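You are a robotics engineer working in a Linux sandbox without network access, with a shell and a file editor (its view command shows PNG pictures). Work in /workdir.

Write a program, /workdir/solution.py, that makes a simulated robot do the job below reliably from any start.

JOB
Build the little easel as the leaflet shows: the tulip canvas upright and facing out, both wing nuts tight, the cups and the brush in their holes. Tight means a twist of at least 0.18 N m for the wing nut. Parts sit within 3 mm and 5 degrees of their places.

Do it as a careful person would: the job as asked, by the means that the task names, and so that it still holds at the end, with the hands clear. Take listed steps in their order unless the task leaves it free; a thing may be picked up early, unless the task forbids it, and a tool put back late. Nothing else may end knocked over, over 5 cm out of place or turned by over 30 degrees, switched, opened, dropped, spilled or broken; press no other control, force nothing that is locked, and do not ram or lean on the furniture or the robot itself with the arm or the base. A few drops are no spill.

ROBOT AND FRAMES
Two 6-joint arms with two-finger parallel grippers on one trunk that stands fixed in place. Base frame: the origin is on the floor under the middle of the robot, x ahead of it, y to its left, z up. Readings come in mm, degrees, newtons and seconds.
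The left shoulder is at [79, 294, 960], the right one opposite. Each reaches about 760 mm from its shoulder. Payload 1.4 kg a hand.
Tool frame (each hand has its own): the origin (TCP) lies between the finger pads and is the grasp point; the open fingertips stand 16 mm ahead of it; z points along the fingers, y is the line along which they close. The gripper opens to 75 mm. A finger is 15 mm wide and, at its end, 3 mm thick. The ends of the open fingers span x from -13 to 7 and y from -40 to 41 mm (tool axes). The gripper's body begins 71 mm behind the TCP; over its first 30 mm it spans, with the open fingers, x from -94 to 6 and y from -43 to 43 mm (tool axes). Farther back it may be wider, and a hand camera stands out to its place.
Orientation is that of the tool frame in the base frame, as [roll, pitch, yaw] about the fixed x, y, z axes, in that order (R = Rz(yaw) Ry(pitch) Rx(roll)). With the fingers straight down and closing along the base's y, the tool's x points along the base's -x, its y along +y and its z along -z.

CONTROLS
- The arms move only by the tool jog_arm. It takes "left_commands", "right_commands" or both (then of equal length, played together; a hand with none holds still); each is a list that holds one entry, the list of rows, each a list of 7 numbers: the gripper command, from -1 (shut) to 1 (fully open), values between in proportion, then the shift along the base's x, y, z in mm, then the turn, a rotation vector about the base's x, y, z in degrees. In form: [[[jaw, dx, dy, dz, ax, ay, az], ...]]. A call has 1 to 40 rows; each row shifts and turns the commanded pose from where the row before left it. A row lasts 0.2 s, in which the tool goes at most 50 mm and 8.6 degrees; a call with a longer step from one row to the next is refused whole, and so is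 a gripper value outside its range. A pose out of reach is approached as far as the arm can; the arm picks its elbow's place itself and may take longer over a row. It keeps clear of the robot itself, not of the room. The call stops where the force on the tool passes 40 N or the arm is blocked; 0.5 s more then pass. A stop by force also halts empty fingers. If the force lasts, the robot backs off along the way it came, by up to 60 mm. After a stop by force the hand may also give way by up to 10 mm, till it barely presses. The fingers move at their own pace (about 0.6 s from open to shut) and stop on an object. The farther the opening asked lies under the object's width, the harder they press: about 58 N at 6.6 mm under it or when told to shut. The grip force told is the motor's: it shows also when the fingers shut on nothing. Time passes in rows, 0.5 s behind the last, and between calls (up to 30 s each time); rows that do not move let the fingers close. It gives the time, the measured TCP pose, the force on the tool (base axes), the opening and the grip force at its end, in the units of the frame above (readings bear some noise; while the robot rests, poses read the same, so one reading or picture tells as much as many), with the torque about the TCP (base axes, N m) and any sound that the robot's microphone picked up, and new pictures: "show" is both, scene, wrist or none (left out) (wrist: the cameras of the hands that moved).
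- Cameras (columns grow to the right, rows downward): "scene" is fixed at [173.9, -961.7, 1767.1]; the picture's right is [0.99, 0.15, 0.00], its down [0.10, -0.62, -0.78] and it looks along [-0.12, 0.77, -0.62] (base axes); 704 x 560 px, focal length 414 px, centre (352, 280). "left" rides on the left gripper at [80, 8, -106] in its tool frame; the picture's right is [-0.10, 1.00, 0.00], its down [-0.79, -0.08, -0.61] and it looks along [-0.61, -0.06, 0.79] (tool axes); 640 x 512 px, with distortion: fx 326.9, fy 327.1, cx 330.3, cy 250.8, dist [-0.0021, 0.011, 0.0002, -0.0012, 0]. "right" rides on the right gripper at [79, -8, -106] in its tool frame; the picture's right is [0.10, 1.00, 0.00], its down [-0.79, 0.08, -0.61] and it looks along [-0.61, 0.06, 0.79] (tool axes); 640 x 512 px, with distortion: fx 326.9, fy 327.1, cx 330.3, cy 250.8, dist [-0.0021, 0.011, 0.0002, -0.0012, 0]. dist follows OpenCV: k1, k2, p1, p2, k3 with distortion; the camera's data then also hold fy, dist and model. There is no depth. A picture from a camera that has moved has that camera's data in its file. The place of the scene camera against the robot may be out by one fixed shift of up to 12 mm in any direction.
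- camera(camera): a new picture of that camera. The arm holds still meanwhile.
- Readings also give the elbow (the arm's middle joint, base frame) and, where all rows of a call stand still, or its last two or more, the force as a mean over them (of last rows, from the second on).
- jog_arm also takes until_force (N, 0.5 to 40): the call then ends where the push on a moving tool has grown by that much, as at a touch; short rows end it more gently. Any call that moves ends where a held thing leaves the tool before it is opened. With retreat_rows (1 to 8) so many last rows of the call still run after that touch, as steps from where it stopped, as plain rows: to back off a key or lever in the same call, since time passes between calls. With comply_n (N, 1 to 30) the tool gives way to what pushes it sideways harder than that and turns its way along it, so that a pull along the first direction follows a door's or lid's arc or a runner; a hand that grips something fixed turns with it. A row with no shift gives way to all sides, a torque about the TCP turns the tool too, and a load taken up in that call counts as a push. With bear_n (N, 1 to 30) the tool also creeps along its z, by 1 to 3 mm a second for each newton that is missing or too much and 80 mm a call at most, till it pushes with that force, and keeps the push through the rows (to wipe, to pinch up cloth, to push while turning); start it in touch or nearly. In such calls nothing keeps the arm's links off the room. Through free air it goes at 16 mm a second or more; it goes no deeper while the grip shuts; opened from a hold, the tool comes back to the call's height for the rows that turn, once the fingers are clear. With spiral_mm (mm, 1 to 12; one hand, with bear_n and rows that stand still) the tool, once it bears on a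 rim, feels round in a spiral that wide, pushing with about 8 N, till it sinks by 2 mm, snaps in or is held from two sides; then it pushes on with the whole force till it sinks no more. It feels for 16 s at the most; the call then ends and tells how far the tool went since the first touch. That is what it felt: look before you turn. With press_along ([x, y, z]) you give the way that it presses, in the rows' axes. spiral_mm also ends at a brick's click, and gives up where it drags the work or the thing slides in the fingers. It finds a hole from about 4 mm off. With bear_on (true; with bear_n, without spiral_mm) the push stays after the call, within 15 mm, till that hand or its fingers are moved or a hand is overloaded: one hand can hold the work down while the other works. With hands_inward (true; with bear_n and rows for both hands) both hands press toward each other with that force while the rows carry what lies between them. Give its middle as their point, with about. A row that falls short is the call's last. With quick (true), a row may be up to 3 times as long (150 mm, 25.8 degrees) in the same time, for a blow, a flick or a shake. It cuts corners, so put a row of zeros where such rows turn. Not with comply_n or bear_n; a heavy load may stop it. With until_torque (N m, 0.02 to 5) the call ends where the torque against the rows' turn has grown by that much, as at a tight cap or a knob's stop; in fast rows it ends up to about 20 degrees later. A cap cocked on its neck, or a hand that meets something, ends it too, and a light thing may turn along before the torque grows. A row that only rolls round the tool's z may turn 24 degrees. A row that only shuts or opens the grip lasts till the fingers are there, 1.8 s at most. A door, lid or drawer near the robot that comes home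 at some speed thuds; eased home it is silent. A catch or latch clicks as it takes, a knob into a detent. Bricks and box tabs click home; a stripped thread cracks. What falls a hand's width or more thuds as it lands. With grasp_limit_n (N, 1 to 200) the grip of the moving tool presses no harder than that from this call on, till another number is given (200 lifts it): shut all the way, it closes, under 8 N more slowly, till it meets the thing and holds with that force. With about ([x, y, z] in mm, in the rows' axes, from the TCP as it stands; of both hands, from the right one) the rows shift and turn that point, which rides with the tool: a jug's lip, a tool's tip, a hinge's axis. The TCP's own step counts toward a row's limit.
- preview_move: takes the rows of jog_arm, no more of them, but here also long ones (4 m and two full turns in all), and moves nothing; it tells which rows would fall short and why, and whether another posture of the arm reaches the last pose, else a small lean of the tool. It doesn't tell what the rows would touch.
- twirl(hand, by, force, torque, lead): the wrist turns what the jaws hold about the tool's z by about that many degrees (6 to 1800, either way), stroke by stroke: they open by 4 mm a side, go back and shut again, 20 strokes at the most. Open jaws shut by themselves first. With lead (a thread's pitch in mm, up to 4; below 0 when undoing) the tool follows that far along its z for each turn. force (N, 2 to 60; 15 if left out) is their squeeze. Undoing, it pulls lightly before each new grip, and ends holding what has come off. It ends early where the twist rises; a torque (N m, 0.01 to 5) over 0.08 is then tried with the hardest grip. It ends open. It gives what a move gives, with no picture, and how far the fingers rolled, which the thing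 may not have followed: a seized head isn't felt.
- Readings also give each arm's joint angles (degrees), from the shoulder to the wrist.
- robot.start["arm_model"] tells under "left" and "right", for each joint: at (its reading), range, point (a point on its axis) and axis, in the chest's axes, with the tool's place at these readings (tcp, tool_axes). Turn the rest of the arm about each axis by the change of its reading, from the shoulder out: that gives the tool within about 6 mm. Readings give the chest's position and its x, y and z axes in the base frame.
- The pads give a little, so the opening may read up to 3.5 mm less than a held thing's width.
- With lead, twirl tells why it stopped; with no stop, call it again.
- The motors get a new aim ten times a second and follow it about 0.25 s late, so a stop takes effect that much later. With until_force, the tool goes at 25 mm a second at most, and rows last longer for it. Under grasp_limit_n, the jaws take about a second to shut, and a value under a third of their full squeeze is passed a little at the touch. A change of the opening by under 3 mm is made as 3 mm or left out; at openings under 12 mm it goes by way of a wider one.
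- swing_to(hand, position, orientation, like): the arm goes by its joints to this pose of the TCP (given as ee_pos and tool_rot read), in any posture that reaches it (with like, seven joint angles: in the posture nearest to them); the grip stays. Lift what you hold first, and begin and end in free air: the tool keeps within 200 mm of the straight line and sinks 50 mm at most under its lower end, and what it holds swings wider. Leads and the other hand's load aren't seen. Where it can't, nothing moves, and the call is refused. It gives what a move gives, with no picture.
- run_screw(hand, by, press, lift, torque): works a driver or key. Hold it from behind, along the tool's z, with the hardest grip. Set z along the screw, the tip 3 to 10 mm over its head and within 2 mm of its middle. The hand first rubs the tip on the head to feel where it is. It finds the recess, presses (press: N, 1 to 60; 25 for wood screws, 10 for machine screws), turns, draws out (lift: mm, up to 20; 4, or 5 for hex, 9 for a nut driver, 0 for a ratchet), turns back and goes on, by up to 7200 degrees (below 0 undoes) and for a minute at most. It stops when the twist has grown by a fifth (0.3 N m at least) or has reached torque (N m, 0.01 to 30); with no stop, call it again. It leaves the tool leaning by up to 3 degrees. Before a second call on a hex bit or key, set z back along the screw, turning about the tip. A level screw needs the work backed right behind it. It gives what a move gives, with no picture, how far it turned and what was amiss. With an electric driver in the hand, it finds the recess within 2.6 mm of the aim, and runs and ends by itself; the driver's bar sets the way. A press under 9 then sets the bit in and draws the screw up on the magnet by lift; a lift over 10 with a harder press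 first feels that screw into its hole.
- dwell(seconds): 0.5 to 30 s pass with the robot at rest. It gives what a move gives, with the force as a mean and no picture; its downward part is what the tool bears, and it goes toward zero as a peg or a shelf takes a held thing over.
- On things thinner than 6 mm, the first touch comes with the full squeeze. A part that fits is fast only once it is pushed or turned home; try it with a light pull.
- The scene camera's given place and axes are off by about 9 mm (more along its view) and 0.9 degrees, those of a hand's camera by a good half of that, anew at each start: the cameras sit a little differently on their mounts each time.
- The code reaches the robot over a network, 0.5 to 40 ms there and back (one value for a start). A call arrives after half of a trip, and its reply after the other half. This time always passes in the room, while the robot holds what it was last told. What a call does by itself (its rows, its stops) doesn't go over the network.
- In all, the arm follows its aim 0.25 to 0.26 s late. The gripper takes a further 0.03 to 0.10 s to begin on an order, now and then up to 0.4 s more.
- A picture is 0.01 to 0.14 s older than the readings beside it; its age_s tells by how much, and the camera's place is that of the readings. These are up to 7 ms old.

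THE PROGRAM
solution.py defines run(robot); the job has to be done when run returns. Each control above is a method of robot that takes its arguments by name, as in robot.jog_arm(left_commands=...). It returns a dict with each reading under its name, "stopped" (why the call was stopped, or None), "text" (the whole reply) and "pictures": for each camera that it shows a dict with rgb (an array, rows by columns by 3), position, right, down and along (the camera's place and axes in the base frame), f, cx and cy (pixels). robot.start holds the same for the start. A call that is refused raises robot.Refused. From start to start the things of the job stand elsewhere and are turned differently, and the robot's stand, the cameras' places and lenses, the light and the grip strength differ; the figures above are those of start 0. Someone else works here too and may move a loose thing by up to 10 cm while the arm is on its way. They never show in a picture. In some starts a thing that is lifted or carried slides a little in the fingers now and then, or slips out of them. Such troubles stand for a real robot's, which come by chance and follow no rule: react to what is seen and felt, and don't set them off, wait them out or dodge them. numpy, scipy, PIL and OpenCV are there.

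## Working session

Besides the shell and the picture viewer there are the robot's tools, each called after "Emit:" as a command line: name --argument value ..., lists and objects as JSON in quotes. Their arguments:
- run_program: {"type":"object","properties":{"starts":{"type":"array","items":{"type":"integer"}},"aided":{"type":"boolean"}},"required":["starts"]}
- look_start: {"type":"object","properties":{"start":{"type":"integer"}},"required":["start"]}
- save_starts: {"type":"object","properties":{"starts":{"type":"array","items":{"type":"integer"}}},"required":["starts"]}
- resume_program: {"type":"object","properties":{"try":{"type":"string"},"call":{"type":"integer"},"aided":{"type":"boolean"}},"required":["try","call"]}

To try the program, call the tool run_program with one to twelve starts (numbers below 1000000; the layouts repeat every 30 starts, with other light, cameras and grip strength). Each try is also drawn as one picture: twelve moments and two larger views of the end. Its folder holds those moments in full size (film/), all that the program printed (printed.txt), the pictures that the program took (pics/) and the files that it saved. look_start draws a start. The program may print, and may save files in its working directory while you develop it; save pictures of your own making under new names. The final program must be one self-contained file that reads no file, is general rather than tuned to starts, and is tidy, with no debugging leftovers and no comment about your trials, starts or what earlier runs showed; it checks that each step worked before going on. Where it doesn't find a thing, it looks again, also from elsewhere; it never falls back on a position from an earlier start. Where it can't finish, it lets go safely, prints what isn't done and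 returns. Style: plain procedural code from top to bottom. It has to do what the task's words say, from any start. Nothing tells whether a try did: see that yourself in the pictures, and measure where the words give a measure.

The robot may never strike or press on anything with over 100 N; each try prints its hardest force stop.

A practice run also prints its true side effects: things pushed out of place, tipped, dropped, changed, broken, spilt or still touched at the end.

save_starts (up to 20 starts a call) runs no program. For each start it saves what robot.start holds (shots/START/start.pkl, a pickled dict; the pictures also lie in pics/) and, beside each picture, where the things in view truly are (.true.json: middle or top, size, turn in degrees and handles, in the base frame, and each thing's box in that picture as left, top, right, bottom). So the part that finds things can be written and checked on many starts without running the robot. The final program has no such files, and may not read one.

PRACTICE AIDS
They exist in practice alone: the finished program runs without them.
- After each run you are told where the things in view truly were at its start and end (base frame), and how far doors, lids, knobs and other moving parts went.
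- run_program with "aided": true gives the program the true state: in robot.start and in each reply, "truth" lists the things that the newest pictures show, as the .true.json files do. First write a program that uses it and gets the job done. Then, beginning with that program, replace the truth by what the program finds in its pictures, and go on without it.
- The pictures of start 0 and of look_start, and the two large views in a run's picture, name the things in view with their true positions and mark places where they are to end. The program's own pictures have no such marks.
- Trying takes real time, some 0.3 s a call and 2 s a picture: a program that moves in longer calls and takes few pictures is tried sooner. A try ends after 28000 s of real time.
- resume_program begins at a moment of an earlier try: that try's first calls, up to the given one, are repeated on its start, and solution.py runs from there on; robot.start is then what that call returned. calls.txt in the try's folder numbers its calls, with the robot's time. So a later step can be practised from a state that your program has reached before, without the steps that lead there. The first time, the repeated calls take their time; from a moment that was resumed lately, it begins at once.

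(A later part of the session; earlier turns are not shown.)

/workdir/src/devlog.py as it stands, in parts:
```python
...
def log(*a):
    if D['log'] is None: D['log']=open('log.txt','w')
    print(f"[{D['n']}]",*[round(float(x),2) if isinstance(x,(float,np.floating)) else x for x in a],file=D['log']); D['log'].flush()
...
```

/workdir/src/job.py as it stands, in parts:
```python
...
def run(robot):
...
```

```bash
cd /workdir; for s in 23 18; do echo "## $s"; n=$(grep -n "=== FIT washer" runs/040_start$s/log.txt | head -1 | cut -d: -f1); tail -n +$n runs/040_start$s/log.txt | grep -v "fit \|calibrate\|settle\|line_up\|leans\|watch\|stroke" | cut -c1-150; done
```

```text
## 23
[368] === FIT washer 2 right 3.74
[377] gripped washer 2 10.6 58.2 [-0.04  0.38  0.1 ]
[378] TROUBLE the fingers missed the washer 2
[381] locate washer 2 [0.87 0.3 ] [0.87 0.3 ] [0.63 0.3 ] [0.3 0.6]
[381] === FIT washer 1 right 4.91
[390] gripped washer 1 17.2 58.3 [1.49 0.37 0.69]
[391] lifted [-1.95  0.49 -3.5   0.24  0.33  0.02]
[403] entered? 0 -8.85 [-2.56 -1.66 -5.1 ]
[406] home? True [-0.72  0.02  2.21] 1.0
[411] placed washer 1 right 0.89 93 0.8 [-0.03 -0.67 -0.05] 0.67
[411]   TRUTH washer [-56.  34. 173.] yaw 57.0 tilt 0 [938.0, 940.0]
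[411] === FIT washer 2 right 7.94
[414] TROUBLE the washer 2 is not where it was
[417] locate washer 2 [0.98 1.37] [0.98 1.37] [0.67 0.3 ] [0.65 0.3 ]
[417] === FIT washer 2 right 6.25
[427] gripped washer 2 17.2 57.9 [ 0.23  0.54 -4.23]
[428] lifted [-2.75  1.38 -4.82 -0.07  0.72  0.22]
[439] entered? 0 -9.69 [-3.18 -1.89 -6.86]
[442] home? True [-1.47 -1.01  3.56] 1.0
[447] placed washer 2 right 0.76 68 0.7 [ 0.97 -0.91 -0.6 ] 1.36
[447]   TRUTH washer [-56.  34. 173.] yaw 57.0 tilt 0 [938.0, 940.0]
[447]   TRUTH washer [ 55.  35. 173.] yaw -30.0 tilt 0 [938.0, 940.0]
[447] === FIT nut 1 left 2.47
[457] gripped nut 1 12.5 57.7 [-0.67  0.02  0.09]
[458] lifted [-0.91  1.94 -3.77  0.13  0.51 -0.1 ]
[469] entered? 0 -0.48 [2.57 1.4  1.91]
[477] entered? 1 -3.35 [ 1.36  0.59 -0.95]
[479] caught? 5.32
[611] !! left stopped in row 3 (left hand): the torque grew by the amount asked; the commanded pose is now the measured one []
[612] tighten 81.41 0.53 -0.05
[613] tighten 78.41 1.44 0.16
[614] tighten 75.41 1.6 0.23
[615] tighten 72.41 1.36 0.18
[616] tighten 69.41 1.49 0.17
[617] tighten 66.41 1.18 0.1
[618] tighten 63.41 1.07 0.07
[619] tighten 60.41 1.04 0.11
[620] tighten 57.41 1.68 0.18
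[621] tighten 54.41 1.61 0.17
[622] tighten 51.41 2.12 0.28
[623] tighten 48.41 2.51 0.32
[627]   TRUTH wing nut [-55.  35. 182.] yaw -72.0 tilt 0 [940.0, 956.0]
[627] === FIT nut 2 right 2.48
[636] gripped nut 2 12.5 57.9 [0.55 1.01 0.46]
[637] lifted [-0.98 -0.26 -1.76 -0.07  0.    0.02]
[647] entered? 0 -0.66 [ 0.77 -0.98  2.23]
[654] entered? 1 -4.09 [-3.01  0.68 -1.21]
[656] caught? 5.7
[657] !! right None ['right hand out of reach, approached as far as the arm can: row 11 (row 11: the arm would meet the other arm; short by 1.0 mm and
[658] !! right None ['right hand out of reach, approached as far as the arm can: row 1 (row 1: the arm would meet the other arm; short by 4.0 mm and 3
[658] tighten 12.34 3.0 0.06
[659] !! right None ['right hand out of reach, approached as far as the arm can: row 1 (row 1: the arm would meet the other arm; short by 2.0 mm and 3
[659] tighten 9.34 6.0 0.02
[660] !! right None ['right hand out of reach, approached as far as the arm can: row 1 (row 1: the arm would meet the other arm; short by 2.0 mm and 4
[660] tighten 6.34 9.0 0.07
[661] !! right None ['right hand out of reach, approached as far as the arm can: row 1 (row 1: the arm would meet the other arm; short by 1.0 mm and 4
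[661] tighten 3.34 12.0 0.04
[662] !! right None ['right hand out of reach, approached as far as the arm can: row 1 (row 1: the arm would meet the other arm; short by 1.0 mm and 5
[662] tighten 0.34 15.0 0.04
[663] !! right None ['right hand out of reach, approached as far as the arm can: row 1 (row 1: the arm would meet the other arm; short by 1.0 mm and 5
[663] tighten -2.66 18.0 0.04
[664] !! right None ['right hand out of reach, approached as far as the arm can: row 4 (row 4: the arm would meet the other arm; short by 1.0 mm and 8
[670] tighten 10.1 12.18 -0.07
[671] tighten 7.1 12.65 0.04
[672] tighten 4.1 12.87 0.04
[673] tighten 1.1 12.89 0.04
[674] tighten -1.9 15.03 0.03
[681] tighten 18.99 20.88 -0.05
[682] tighten 15.99 21.54 0.05
[683] tighten 12.99 21.7 0.07
[684] tighten 9.99 21.72 0.09
[685] tighten 6.99 21.85 0.08
[686] tighten 3.99 21.97 0.06
[687] tighten 0.99 21.84 0.08
[688] !! right None ['right hand out of reach, approached as far as the arm can: row 1 (row 1: the arm would meet the other arm; short by 1.0 mm and 3
[688] tighten -2.01 24.84 0.01
[689] !! right None ['right hand out of reach, approached as far as the arm can: row 1 (row 1: the arm would meet the other arm; short by 6.0 mm and 2
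[694] !! right None ['right hand out of reach, approached as far as the arm can: row 11 (row 11: the arm would meet the other arm; short by 1.0 mm and
[695] !! right None ['right hand out of reach, approached as far as the arm can: row 1 (row 1: the arm would meet the other arm; short by 4.0 mm and 3
[695] tighten 9.28 2.41 0.05
[696] !! right None ['right hand out of reach, approached as far as the arm can: row 1 (row 1: the arm would meet the other arm; short by 3.0 mm and 6
[696] tighten 6.28 5.41 0.06
[697] !! right None ['right hand out of reach, approached as far as the arm can: row 1 (row 1: the arm would meet the other arm; short by 2.0 mm and 4
[697] tighten 3.28 8.41 0.04
[698] !! right None ['right hand out of reach, approached as far as the arm can: row 1 (row 1: the arm would meet the other arm; short by 1.0 mm and 6
[698] tighten 0.28 11.41 0.08
[699] !! right None ['right hand out of reach, approached as far as the arm can: row 1 (row 1: the arm would meet the other arm; short by 1.0 mm and 5
[699] tighten -2.72 14.41 0.06
[700] !! right None ['right hand out of reach, approached as far as the arm can: row 4 (row 4: the arm would meet the other arm; short by 1.0 mm and 6
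[705] !! right None ['right hand out of reach, approached as far as the arm can: row 18 (row 18: the arm would meet the other arm; short by 1.0 mm and
[706] !! right None ['right hand out of reach, approached as far as the arm can: row 1 (row 1: the arm would meet the other arm; short by 1.0 mm and 3
[706] tighten 5.86 3.0 0.05
[707] !! right None ['right hand out of reach, approached as far as the arm can: row 1 (row 1: the arm would meet the other arm; short by 0.0 mm and 3
[707] tighten 2.86 6.0 0.07
[708] !! right None ['right hand out of reach, approached as far as the arm can: row 1 (row 1: the arm would meet the other arm; short by 1.0 mm and 5
[708] tighten -0.14 9.0 0.05
[709] !! right None ['right hand out of reach, approached as far as the arm can: row 1 (row 1: the arm would meet the other arm; short by 1.0 mm and 4
[709] tighten -3.14 12.0 0.04
[710] !! right None ['right hand out of reach, approached as far as the arm can: row 4 (row 4: the arm would meet the other arm; short by 1.0 mm and 4
[716] tighten 6.73 9.31 -0.05
[717] tighten 3.73 9.82 0.04
[718] tighten 0.73 9.6 0.01
[719] tighten -2.27 10.6 0.05
[725] !! right None ['right hand out of reach, approached as far as the arm can: row 22 (row 22: the arm would meet the other arm; short by 1.0 mm and
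[726] !! right None ['right hand out of reach, approached as far as the arm can: row 1 (row 1: the arm would meet the other arm; short by 7.0 mm and 5
[726] tighten 9.89 2.95 0.04
[727] !! right None ['right hand out of reach, approached as far as the arm can: row 1 (row 1: the arm would meet the other arm; short by 3.0 mm and 4
[727] tighten 6.89 5.95 0.08
[728] !! right None ['right hand out of reach, approached as far as the arm can: row 1 (row 1: the arm would meet the other arm; short by 4.0 mm and 6
[728] tighten 3.89 8.95 0.05
[729] !! right None ['right hand out of reach, approached as far as the arm can: row 1 (row 1: the arm would meet the other arm; short by 2.0 mm and 5
[729] tighten 0.89 11.95 0.06
[730] !! right None ['right hand out of reach, approached as far as the arm can: row 1 (row 1: the arm would meet the other arm; short by 3.0 mm and 6
[730] tighten -2.11 14.95 0.05
[731] !! right None ['right hand out of reach, approached as far as the arm can: row 1 (row 1: the arm would meet the other arm; short by 8.0 mm and 3
[736] !! right None ['right hand out of reach, approached as far as the arm can: row 11 (row 11: the arm would meet the other arm; short by 1.0 mm and
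[737] !! right None ['right hand out of reach, approached as far as the arm can: row 1 (row 1: the arm would meet the other arm; short by 6.0 mm and 4
[737] tighten 9.53 3.0 0.07
[738] !! right None ['right hand out of reach, approached as far as the arm can: row 1 (row 1: the arm would meet the other arm; short by 3.0 mm and 3
[738] tighten 6.53 6.0 0.07
[739] !! right None ['right hand out of reach, approached as far as the arm can: row 1 (row 1: the arm would meet the other arm; short by 3.0 mm and 5
[739] tighten 3.53 9.0 0.04
[740] !! right None ['right hand out of reach, approached as far as the arm can: row 1 (row 1: the arm would meet the other arm; short by 2.0 mm and 4
[740] tighten 0.53 12.0 0.02
[741] !! right None ['right hand out of reach, approached as far as the arm can: row 1 (row 1: the arm would meet the other arm; short by 2.0 mm and 5
[741] tighten -2.47 15.0 0.05
[742] !! right None ['right hand out of reach, approached as far as the arm can: row 1 (row 1: the arm would meet the other arm; short by 6.0 mm and 1
[747] !! right None ['right hand out of reach, approached as far as the arm can: row 10 (row 10: the arm would meet the other arm; short by 1.0 mm and
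[748] !! right None ['right hand out of reach, approached as far as the arm can: row 1 (row 1: the arm would meet the other arm; short by 1.0 mm and 3
[748] tighten 9.12 3.0 0.06
[749] !! right None ['right hand out of reach, approached as far as the arm can: row 1 (row 1: the arm would meet the other arm; short by 0.0 mm and 3
[749] tighten 6.12 6.0 0.07
[750] !! right None ['right hand out of reach, approached as far as the arm can: row 1 (row 1: the arm would meet the other arm; short by 1.0 mm and 5
[750] tighten 3.12 9.0 0.04
[751] !! right None ['right hand out of reach, approached as far as the arm can: row 1 (row 1: the arm would meet the other arm; short by 1.0 mm and 4
[751] tighten 0.12 12.0 0.04
[752] !! right None ['right hand out of reach, approached as far as the arm can: row 1 (row 1: the arm would meet the other arm; short by 1.0 mm and 5
[752] tighten -2.88 15.0 0.07
[753] !! right None ['right hand out of reach, approached as far as the arm can: row 4 (row 4: the arm would meet the other arm; short by 1.0 mm and 6
[759] tighten 7.01 9.02 -0.03
[760] tighten 4.01 9.79 0.03
[761] tighten 1.01 10.06 0.05
[762] !! right None ['right hand out of reach, approached as far as the arm can: row 1 (row 1: the arm would meet the other arm; short by 1.0 mm and 3
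[762] tighten -1.99 13.06 0.06
[763] !! right None ['right hand out of reach, approached as far as the arm can: row 4 (row 4: the arm would meet the other arm; short by 0.0 mm and 4
[768] !! right None ['right hand out of reach, approached as far as the arm can: row 18 (row 18: the arm would meet the other arm; short by 1.0 mm and
[769] tighten 5.53 0.29 0.05
[770] tighten 2.53 2.69 0.06
[771] !! right None ['right hand out of reach, approached as far as the arm can: row 1 (row 1: the arm would meet the other arm; short by 1.0 mm and 3
[771] tighten -0.47 5.69 0.06
[772] !! right None ['right hand out of reach, approached as far as the arm can: row 1 (row 1: the arm would meet the other arm; short by 2.0 mm and 4
[772] tighten -3.47 8.69 0.05
[778] !! right None ['right hand out of reach, approached as far as the arm can: row 19 (row 19: the arm would meet the other arm; short by 1.0 mm and
[779] !! right None ['right hand out of reach, approached as far as the arm can: row 1 (row 1: the arm would meet the other arm; short by 5.0 mm and 4
[779] tighten 4.01 3.0 0.08
[780] !! right None ['right hand out of reach, approached as far as the arm can: row 1 (row 1: the arm would meet the other arm; short by 2.0 mm and 4
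[780] tighten 1.01 6.0 0.07
[781] !! right None ['right hand out of reach, approached as far as the arm can: row 1 (row 1: the arm would meet the other arm; short by 3.0 mm and 5
[781] tighten -1.99 9.0 0.07
[782] !! right None ['right hand out of reach, approached as far as the arm can: row 4 (row 4: the arm would meet the other arm; short by 1.0 mm and 7
[787] !! right None ['right hand out of reach, approached as far as the arm can: row 17 (row 17: the arm would meet the other arm; short by 1.0 mm and
[788] tighten 4.37 1.86 0.03
[789] tighten 1.37 4.27 0.08
[790] !! right None ['right hand out of reach, approached as far as the arm can: row 1 (row 1: the arm would meet the other arm; short by 1.0 mm and 3
[790] tighten -1.63 7.27 0.03
[791] !! right None ['right hand out of reach, approached as far as the arm can: row 4 (row 4: the arm would meet the other arm; short by 1.0 mm and 6
[796] !! right None ['right hand out of reach, approached as far as the arm can: row 18 (row 18: the arm would meet the other arm; short by 1.0 mm and
[797] !! right None ['right hand out of reach, approached as far as the arm can: row 1 (row 1: the arm would meet the other arm; short by 4.0 mm and 3
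[797] tighten 6.12 3.1 0.02
[798] !! right None ['right hand out of reach, approached as far as the arm can: row 1 (row 1: the arm would meet the other arm; short by 2.0 mm and 3
[798] tighten 3.12 6.1 0.05
[799] !! right None ['right hand out of reach, approached as far as the arm can: row 1 (row 1: the arm would meet the other arm; short by 2.0 mm and 5
[799] tighten 0.12 9.1 0.07
[800] !! right None ['right hand out of reach, approached as far as the arm can: row 1 (row 1: the arm would meet the other arm; short by 2.0 mm and 4
[800] tighten -2.88 12.1 0.09
[801] !! right None ['right hand out of reach, approached as far as the arm can: row 1 (row 1: the arm would meet the other arm; short by 4.0 mm and 1
[807] tighten 5.85 8.08 -0.03
[808] tighten 2.85 8.54 0.01
[809] tighten -0.15 9.0 0.06
[810] !! right None ['right hand out of reach, approached as far as the arm can: row 1 (row 1: the arm would meet the other arm; short by 1.0 mm and 3
[810] tighten -3.15 12.0 0.04
[811] !! right None ['right hand out of reach, approached as far as the arm can: row 4 (row 4: the arm would meet the other arm; short by 1.0 mm and 4
[816] !! right None ['right hand out of reach, approached as far as the arm can: row 18 (row 18: the arm would meet the other arm; short by 0.0 mm and
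[817] !! right None ['right hand out of reach, approached as far as the arm can: row 1 (row 1: the arm would meet the other arm; short by 4.0 mm and 3
[817] tighten 5.62 3.0 0.05
[818] !! right None ['right hand out of reach, approached as far as the arm can: row 1 (row 1: the arm would meet the other arm; short by 4.0 mm and 6
[818] tighten 2.62 6.0 0.07
[819] !! right None ['right hand out of reach, approached as far as the arm can: row 1 (row 1: the arm would meet the other arm; short by 2.0 mm and 5
[819] tighten -0.38 9.0 0.07
[820] !! right None ['right hand out of reach, approached as far as the arm can: row 1 (row 1: the arm would meet the other arm; short by 2.0 mm and 4
[820] tighten -3.38 12.0 0.06
[821] !! right None ['right hand out of reach, approached as far as the arm can: row 4 (row 4: the arm would meet the other arm; short by 1.0 mm and 4
[825] !! right None ['right hand out of reach, approached as far as the arm can: row 12 (row 12: the arm would meet the other arm; short by 2.0 mm and
[826] !! right None ['right hand out of reach, approached as far as the arm can: row 1 (row 1: the arm would meet the other arm; short by 1.0 mm and 3
[826] tighten 5.27 3.0 0.08
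[827] !! right None ['right hand out of reach, approached as far as the arm can: row 1 (row 1: the arm would meet the other arm; short by 2.0 mm and 6
[827] tighten 2.27 6.0 0.05
[828] !! right None ['right hand out of reach, approached as far as the arm can: row 1 (row 1: the arm would meet the other arm; short by 2.0 mm and 5
[828] tighten -0.73 9.0 0.04
[829] !! right None ['right hand out of reach, approached as far as the arm can: row 1 (row 1: the arm would meet the other arm; short by 1.0 mm and 4
[829] tighten -3.73 12.0 0.01
[830] !! right None ['right hand out of reach, approached as far as the arm can: row 4 (row 4: the arm would meet the other arm; short by 1.0 mm and 3
[836] tighten 8.91 11.19 -0.06
[837] tighten 5.91 11.66 0.06
[838] tighten 2.91 11.73 0.04
[839] tighten -0.09 11.84 0.04
[840] !! right None ['right hand out of reach, approached as far as the arm can: row 1 (row 1: the arm would meet the other arm; short by 1.0 mm and 3
[840] tighten -3.09 14.84 0.03
[841] !! right None ['right hand out of reach, approached as far as the arm can: row 4 (row 4: the arm would meet the other arm; short by 1.0 mm and 6
[846] !! right None ['right hand out of reach, approached as far as the arm can: row 18 (row 18: the arm would meet the other arm; short by 1.0 mm and
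[847] !! right None ['right hand out of reach, approached as far as the arm can: row 1 (row 1: the arm would meet the other arm; short by 2.0 mm and 3
[847] tighten 6.93 3.0 0.06
[848] !! right None ['right hand out of reach, approached as far as the arm can: row 1 (row 1: the arm would meet the other arm; short by 1.0 mm and 3
[848] tighten 3.93 6.0 0.04
[849] !! right None ['right hand out of reach, approached as far as the arm can: row 1 (row 1: the arm would meet the other arm; short by 1.0 mm and 5
[849] tighten 0.93 9.0 0.06
[850] !! right None ['right hand out of reach, approached as far as the arm can: row 1 (row 1: the arm would meet the other arm; short by 1.0 mm and 4
[850] tighten -2.07 12.0 0.06
[851] !! right None ['right hand out of reach, approached as far as the arm can: row 4 (row 4: the arm would meet the other arm; short by 1.0 mm and 4
[856] tighten 6.93 9.18 -0.02
[857] tighten 3.93 9.68 0.02
[858] tighten 0.93 9.89 0.05
[859] tighten -2.07 12.45 -0.02
[864] TROUBLE the nut 2 could not be tightened
## 18
[481] === FIT washer 2 right 3.49
[491] gripped washer 2 18.8 57.0 [-0.68  0.24 -0.77]
[492] lifted [-2.49 -0.36 -7.35  0.06  0.67 -0.09]
[503] entered? 0 1.18 [2.4  1.15 3.98]
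[509] entered? 1 0.79 [3.46 1.04 3.6 ]
[518] entered? 2 -6.91 [-0.87 -1.22 -4.11]
[521] home? True [-0.95 -3.39  5.72] 1.0
[526] placed washer 2 right 0.8 89 0.66 [ 0.27 -0.41 -0.05] 0.44
[526]   TRUTH washer [-54.91  35.   173.  ] yaw 90.0 tilt 0 [938.0, 940.0]
[526] === FIT washer 1 right 4.32
[536] gripped washer 1 18.4 57.5 [ 0.4  -0.05 -0.96]
[537] lifted [-1.55 -0.74 -7.36  0.    0.36 -0.18]
[547] entered? 0 -6.67 [-0.31 -0.49 -4.46]
[550] home? True [0.78 0.26 5.2 ] 1.0
[555] placed washer 1 right 0.74 95 0.77 [0.41 0.57 0.46] 0.59
[555]   TRUTH washer [ 55.91  34.23 173.  ] yaw 79.0 tilt 0 [938.0, 940.0]
[555]   TRUTH washer [-53.93  35.17 173.  ] yaw 90.0 tilt 0 [938.0, 940.0]
[555] === FIT nut 2 right 2.29
[564] gripped nut 2 12.8 57.3 [0.03 0.51 0.99]
[565] lifted [-0.35 -2.9  -6.96 -0.52  0.29 -0.17]
[577] entered? 0 -2.15 [ 1.31 -0.74  0.67]
[579] caught? 7.29
[580] !! right None ['right hand out of reach, approached as far as the arm can: row 11 (row 11: the arm would meet the other arm; short by 0.0 mm and
[581] !! right None ['right hand out of reach, approached as far as the arm can: row 1 (row 1: the arm would meet the other arm; short by 4.0 mm and 3
[581] tighten 9.84 3.0 0.01
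[582] !! right None ['right hand out of reach, approached as far as the arm can: row 1 (row 1: the arm would meet the other arm; short by 5.0 mm and 6
[582] tighten 6.84 6.0 0.04
[583] !! right None ['right hand out of reach, approached as far as the arm can: row 1 (row 1: the arm would meet the other arm; short by 3.0 mm and 4
[583] tighten 3.84 9.0 0.05
[584] !! right None ['right hand out of reach, approached as far as the arm can: row 1 (row 1: the arm would meet the other arm; short by 3.0 mm and 6
[584] tighten 0.84 12.0 0.01
[585] !! right None ['right hand out of reach, approached as far as the arm can: row 1 (row 1: the arm would meet the other arm; short by 2.0 mm and 5
[585] tighten -2.16 15.0 0.02
[586] !! right None ['right hand out of reach, approached as far as the arm can: row 4 (row 4: the arm would meet the other arm; short by 1.0 mm and 5
[590] TROUBLE the nut 2 could not be tightened
[591] === FIT nut 1 right 4.51
[599] gripped nut 1 12.8 57.2 [ 1.91 -0.37  0.58]
[600] lifted [-2.5   0.16 -6.49  0.01  0.67 -0.01]
[611] entered? 0 -0.22 [0.48 0.42 2.56]
[619] entered? 1 -0.26 [-0.95  1.77  2.52]
[627] entered? 2 -0.21 [ 1.18 -0.1   2.57]
[635] entered? 3 -0.42 [ 1.43 -1.08  2.36]
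[642] entered? 4 0.03 [-0.02  1.02  2.81]
[649] entered? 5 -3.25 [-1.62  0.68 -0.47]
[651] caught? 5.44
[775] !! right stopped in row 3 (right hand): the torque grew by the amount asked; the commanded pose is now the measured one []
[776] tighten 80.51 0.2 0.03
[777] tighten 77.51 0.96 0.18
[778] tighten 74.51 1.03 0.19
[779] tighten 71.51 -0.12 -0.05
[780] tighten 68.51 0.05 -0.03
[781] tighten 65.51 0.35 0.05
[782] tighten 62.51 1.05 0.11
[783] tighten 59.51 1.25 0.23
[784] tighten 56.51 1.44 0.22
[785] tighten 53.51 1.71 0.27
[786] tighten 50.51 1.98 0.27
[787] tighten 47.51 2.08 0.31
[791]   TRUTH wing nut [-53.93  35.17 182.  ] yaw 1.0 tilt 0 [940.0, 956.0]
```

```bash
cd /workdir && cat > lg.py <<'EOF'
# python lg.py DIR [from-regex] [extra-drop-regex]: compact log
import sys,re
d=sys.argv[1]; L=open(f'runs/{d}/log.txt').read().split('\n')
if len(sys.argv)>2 and sys.argv[2]:
    i=[k for k,l in enumerate(L) if re.search(sys.argv[2],l)]; L=L[i[0]:] if i else L[-20:]
drop=r"\] +fit |calibrate|mount|settle|line_up|leans|watch|eased|'base'|lifted|TRUTH|\] things|\] sites|\] base |^$"+('|'+sys.argv[3] if len(sys.argv)>3 else '')
out=[]; run=[]
def flush():
    if run:
        out.append('   (%d strokes, %d tighten, %d reach; last: %s)'%(sum('stroke' in l for l in run),sum('tighten' in l for l in run),sum('!!' in l for l in run),run[-1][:60])); run.clear()
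for l in L:
    if re.search(drop,l): continue
    if re.search(r'\] (stroke|tighten)|would meet the other|torque grew',l): run.append(l); continue
    flush()
    if 'entered?' in l:
        w=l.split()
        if out and 'entered?' in out[-1]: out[-1]+=' '+w[3]; continue
        l=' '.join(w[:2]+w[3:4])
    out.append(l[:130])
flush(); print('\n'.join(out))
EOF
for s in 15 5 0; do echo "## $s"; python lg.py 040_start$s "FIT washer" | head -60; done
```

```text
## 15
[456] === FIT washer 2 right 4.13
[465] gripped washer 2 18.7 60.2 [ 0.37 -0.4   0.11]
[478] entered? -9.71
[481] home? True [-0.51 -2.64  3.92] 1.0
[486] placed washer 2 right 0.76 93 0.59 [ 0.6   0.64 -0.2 ] 0.87
[486] === FIT washer 1 right 4.27
[496] gripped washer 1 0.0 46.1 [1.64 1.41 4.55]
[497] TROUBLE the fingers missed the washer 1
[500] locate washer 1 [1.   1.58] [1.   1.58] [0.71 0.3 ] [0.63 0.3 ]
[500] === FIT washer 1 right 7.19
[510] gripped washer 1 17.2 59.9 [-0.1  -0.96 -3.54]
[523] entered? 0.37 -8.1
[535] home? True [-0.85 -1.14  2.84] 1.0
[540] placed washer 1 right 0.78 78 0.85 [ 0.73 -0.66  0.11] 0.72
[540] === FIT nut 1 right 3.19
[550] gripped nut 1 12.7 60.0 [-0.91 -0.44  0.06]
[563] entered? -3.54
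[565] caught? 5.72
   (0 strokes, 11 tighten, 13 reach; last: [578] !! right None ['right hand out of reach, approached as)
[582] TROUBLE the nut 1 could not be tightened
[583] === MOVE nut 2 right 7.13 0.0 [ 347.88 -175.96]
[593] gripped nut 2 12.7 60.4 [1.1  1.44 1.01]
[601] === FIT nut 2 left 2.35
[603] resync left [-1.35 -2.76  5.31 -0.49 -0.45  0.15]
[611] gripped nut 2 12.7 59.9 [ 0.73 -1.4   1.53]
[624] entered? 6.16 5.88 6.36 6.09 5.86 5.12 5.32 5.36 5.23 5.75 5.22 5.07
[723] TROUBLE the nut 2 did not go in
[732] === FIT nut 2 right 3.33
[741] gripped nut 2 12.7 59.6 [ 0.95 -0.33  0.46]
[754] entered? 4.21 3.97 4.26 4.49 4.69 4.88 6.62 6.64 5.09 2.2 3.76 5.13
[850] TROUBLE the nut 2 did not go in
[860] === FIT nut 2 left 3.5
[862] resync left [-0.08  1.5  -5.98  0.9   0.56  0.03]
[870] gripped nut 2 12.7 59.9 [-0.33 -2.13  1.58]
[883] entered? 6.79 6.94 6.33 5.64 5.13 5.87 5.0 5.54 5.09
[958] slid in the hand 0.38 0.74 [-2.41 -0.65  0.22  1.28  7.99  1.75]
[962] entered? 5.01
[967] slid in the hand 0.48 0.71 [-1.26  0.8   1.05  0.51 12.97  0.26]
[969] entered? 4.54 3.97
[979] TROUBLE the nut 2 did not go in
[988] === FIT nut 2 left 3.96
[989] resync left [ 0.39 -1.64  8.49 -0.67 -0.45  0.36]
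[996] gripped nut 2 12.7 60.2 [-0.91 -1.77  0.83]
[1009] entered? 8.06 6.92 2.96
[1032] slid in the hand 0.54 0.75 [-1.16  0.02 -2.58 -0.91  7.64 -1.04]
[1036] entered? 6.64 6.47 6.04 6.51 5.12 6.77 6.64 3.04 6.82
[1109] TROUBLE the nut 2 did not go in
[1113] !! left stopped in row 4 (left hand): the arm was blocked (hand on something outside); the commanded pose is now the measur
[1114] !! left stopped in row 1 (left hand): the arm was blocked (hand on something outside); the commanded pose is now the measur
[1115] !! left stopped in row 4 (left hand): the arm was blocked (hand on something outside); the commanded pose is now the measur
[1116] !! left stopped in row 4 (left hand): the arm was blocked (hand on something outside); the commanded pose is now the measur
[1118] === FIT nut 2 left 3.23
[1126] gripped nut 2 12.7 59.6 [-0.44 -0.85  1.49]
[1139] entered? 5.68 2.85 4.99 2.54 5.64 6.15 4.99 5.4 2.55 4.81 6.03 4.83
[1234] TROUBLE the nut 2 did not go in
[1243] === FIT nut 2 right 4.39
[1253] gripped nut 2 12.7 59.8 [-0.2  -0.54 -0.73]
[1266] entered? 9.09 9.54 9.31 8.69 9.17 9.14 9.04 7.46 7.26 7.7 5.62 4.58
[1366] TROUBLE the nut 2 did not go in
[1376] === FIT nut 2 left 4.54
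## 5
[454] === FIT washer 2 left 4.13
[456] resync left [-0.31 -1.4  -7.3   0.12  0.81  0.32]
[457] TROUBLE the washer 2 is not where it was
[459] resync left [ 2.55  2.19  5.58  0.08 -0.54 -0.26]
[461] locate washer 2 [0.73 0.6 ] [0.79 0.3 ] [0.73 0.3 ] [0.54 0.3 ]
[461] === FIT washer 2 left 4.51
[463] resync left [-2.19 -2.62  5.24 -0.36 -0.13  0.01]
[470] gripped washer 2 18.2 55.2 [ 0.11 -0.03 -0.31]
[475] easel moved [ 2.53 -0.95 -0.08]
[481] entered? -4.61
[484] home? True [ 0.46 -1.04  6.73] 1.0
[489] placed washer 2 left 0.82 81 0.85 [ 0.08  0.86 -0.03] 0.85
[489] === FIT washer 1 right 4.17
[497] gripped washer 1 18.6 55.9 [0.38 0.07 0.46]
[500] resync left [-0.16  2.96 -5.89  0.24  0.11  0.37]
[507] entered? -8.29
[510] home? True [0.15 1.23 2.83] 1.0
[515] placed washer 1 right 0.76 94 0.85 [-0.31  0.84  0.44] 0.99
[515] === FIT nut 1 left 3.08
[518] TROUBLE the nut 1 is not where it was
[522] locate nut 1 [0.74 1.  ] [0.73 1.  ] [0.25 0.43] [0.24 0.43]
[522] === FIT nut 2 left 3.6
[524] !! left stopped in row 27 (left hand): the arm was blocked (hand on something outside); the commanded pose is now the measur
[524] TROUBLE the left arm was stopped on its way
[525] === FIT nut 2 left 6.6
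[526] resync left [ 6.37 -8.5  -6.97 -2.13 -1.2   0.98]
[527] TROUBLE the nut 2 is not where it was
[529] resync left [ 0.88 -2.24 12.02  0.68 -1.   -0.58]
[531] locate nut 2 [0.72 1.45] [0.71 1.45] [0.72 0.6 ] [0.11 0.44]
[531] === FIT nut 2 left 6.23
[533] resync left [ -3.15   4.2  -14.98   1.69   1.61   0.  ]
[541] gripped nut 2 12.7 54.6 [-0.56 -0.07  0.32]
[546] slid in the hand 0.34 0.78 [-6.26 -0.16  0.47  0.27 -0.04  0.09]
[554] entered? -0.39 -2.89
[564] caught? 5.34
   (24 strokes, 6 tighten, 0 reach; last: [696] tighten 43.93 2.12 0.35)
[700] === MOVE nut 1 right 7.21 0.0 [ 275.77 -140.29]
[710] gripped nut 1 12.7 55.0 [-0.82  0.2  -0.65]
[717] === FIT nut 1 left 2.37
[727] gripped nut 1 12.7 55.1 [-1.53 -1.77  3.39]
[738] entered? -0.65 -3.56
[748] caught? 5.51
   (2 strokes, 0 tighten, 0 reach; last: [755] stroke 90.21 0.44 29.2)
[760] TROUBLE the nut 1 could not be tightened
## 0
[424] === FIT washer 2 right 4.17
[433] gripped washer 2 10.3 58.5 [ 0.09  0.22 -0.1 ]
[434] TROUBLE the fingers missed the washer 2
[437] locate washer 2 [1.   1.22] [1.   1.22] [0.5 0.3] [0.38 0.6 ]
[437] === FIT washer 1 right 5.36
[445] gripped washer 1 17.2 58.2 [0.09 0.04 0.69]
[458] entered? -1.48 -9.52
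[470] home? True [-1.09 -4.39  3.01] 1.0
[475] placed washer 1 right 0.7 92 0.63 [ 0.34 -0.08 -0.06] 0.21
[475] === FIT washer 2 right 8.36
[486] gripped washer 2 17.2 58.0 [ 0.38 -0.05 -3.79]
[498] entered? -9.83
[501] home? True [-1.96 -1.71  4.58] 1.0
[506] placed washer 2 right 0.7 91 0.72 [ 0.38  0.09 -0.04] 0.4
[506] === FIT nut 2 left 2.34
[515] gripped nut 2 12.7 58.1 [0.23 0.02 0.66]
[525] entered? -3.32
[527] caught? 5.57
   (24 strokes, 11 tighten, 0 reach; last: [667] tighten 50.32 1.99 0.31)
[671] === MOVE nut 1 right 16.59 -35 [ 460.11 -539.92]
[681] gripped nut 1 12.0 58.3 [-1.53 -0.19 -0.77]
[692] locate nut 1 [0.76 1.1 ] [0.76 1.1 ] [0.77 0.6 ] [0.22 0.47]
[692] === FIT nut 1 right 2.58
[701] gripped nut 1 12.7 57.7 [ 0.63 -0.02  0.04]
[713] entered? -0.92
[715] caught? 8.8
[724] entered? -1.15
[726] caught? 8.65
[734] entered? -3.26
[736] caught? 5.56
   (0 strokes, 673 tighten, 764 reach; last: [1664] !! right None ['right hand out of reach, approached a)
[1668] TROUBLE the nut 1 could not be tightened
```

```bash
cd /workdir && ls && wc -l src/*.py
```

```text
build.sh
dev.py
fake.py
jc.py
layouts
layouts_old
lg.py
lg.sh
lint.py
pics
runs
sf.py
shots
sim.py
simall.sh
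solution.py
src
src_bak1
src_bak2
src_old
start0
tmp
tools_m.py
zoom.py
   227 src/ctl.py
    28 src/dev0.py
    29 src/dev1.py
    65 src/dev2.py
    21 src/dev3.py
     9 src/dev4.py
    44 src/devlog.py
   268 src/find.py
   335 src/job.py
   184 src/kin.py
    61 src/models.py
    56 src/parts.py
   117 src/plan.py
    20 src/t1.py
    59 src/t2.py
    24 src/t3.py
    16 src/t4.py
     7 src/t5.py
    33 src/t6.py
    53 src/t7.py
   258 src/vis.py
   963 src/work.py
  2877 total
```

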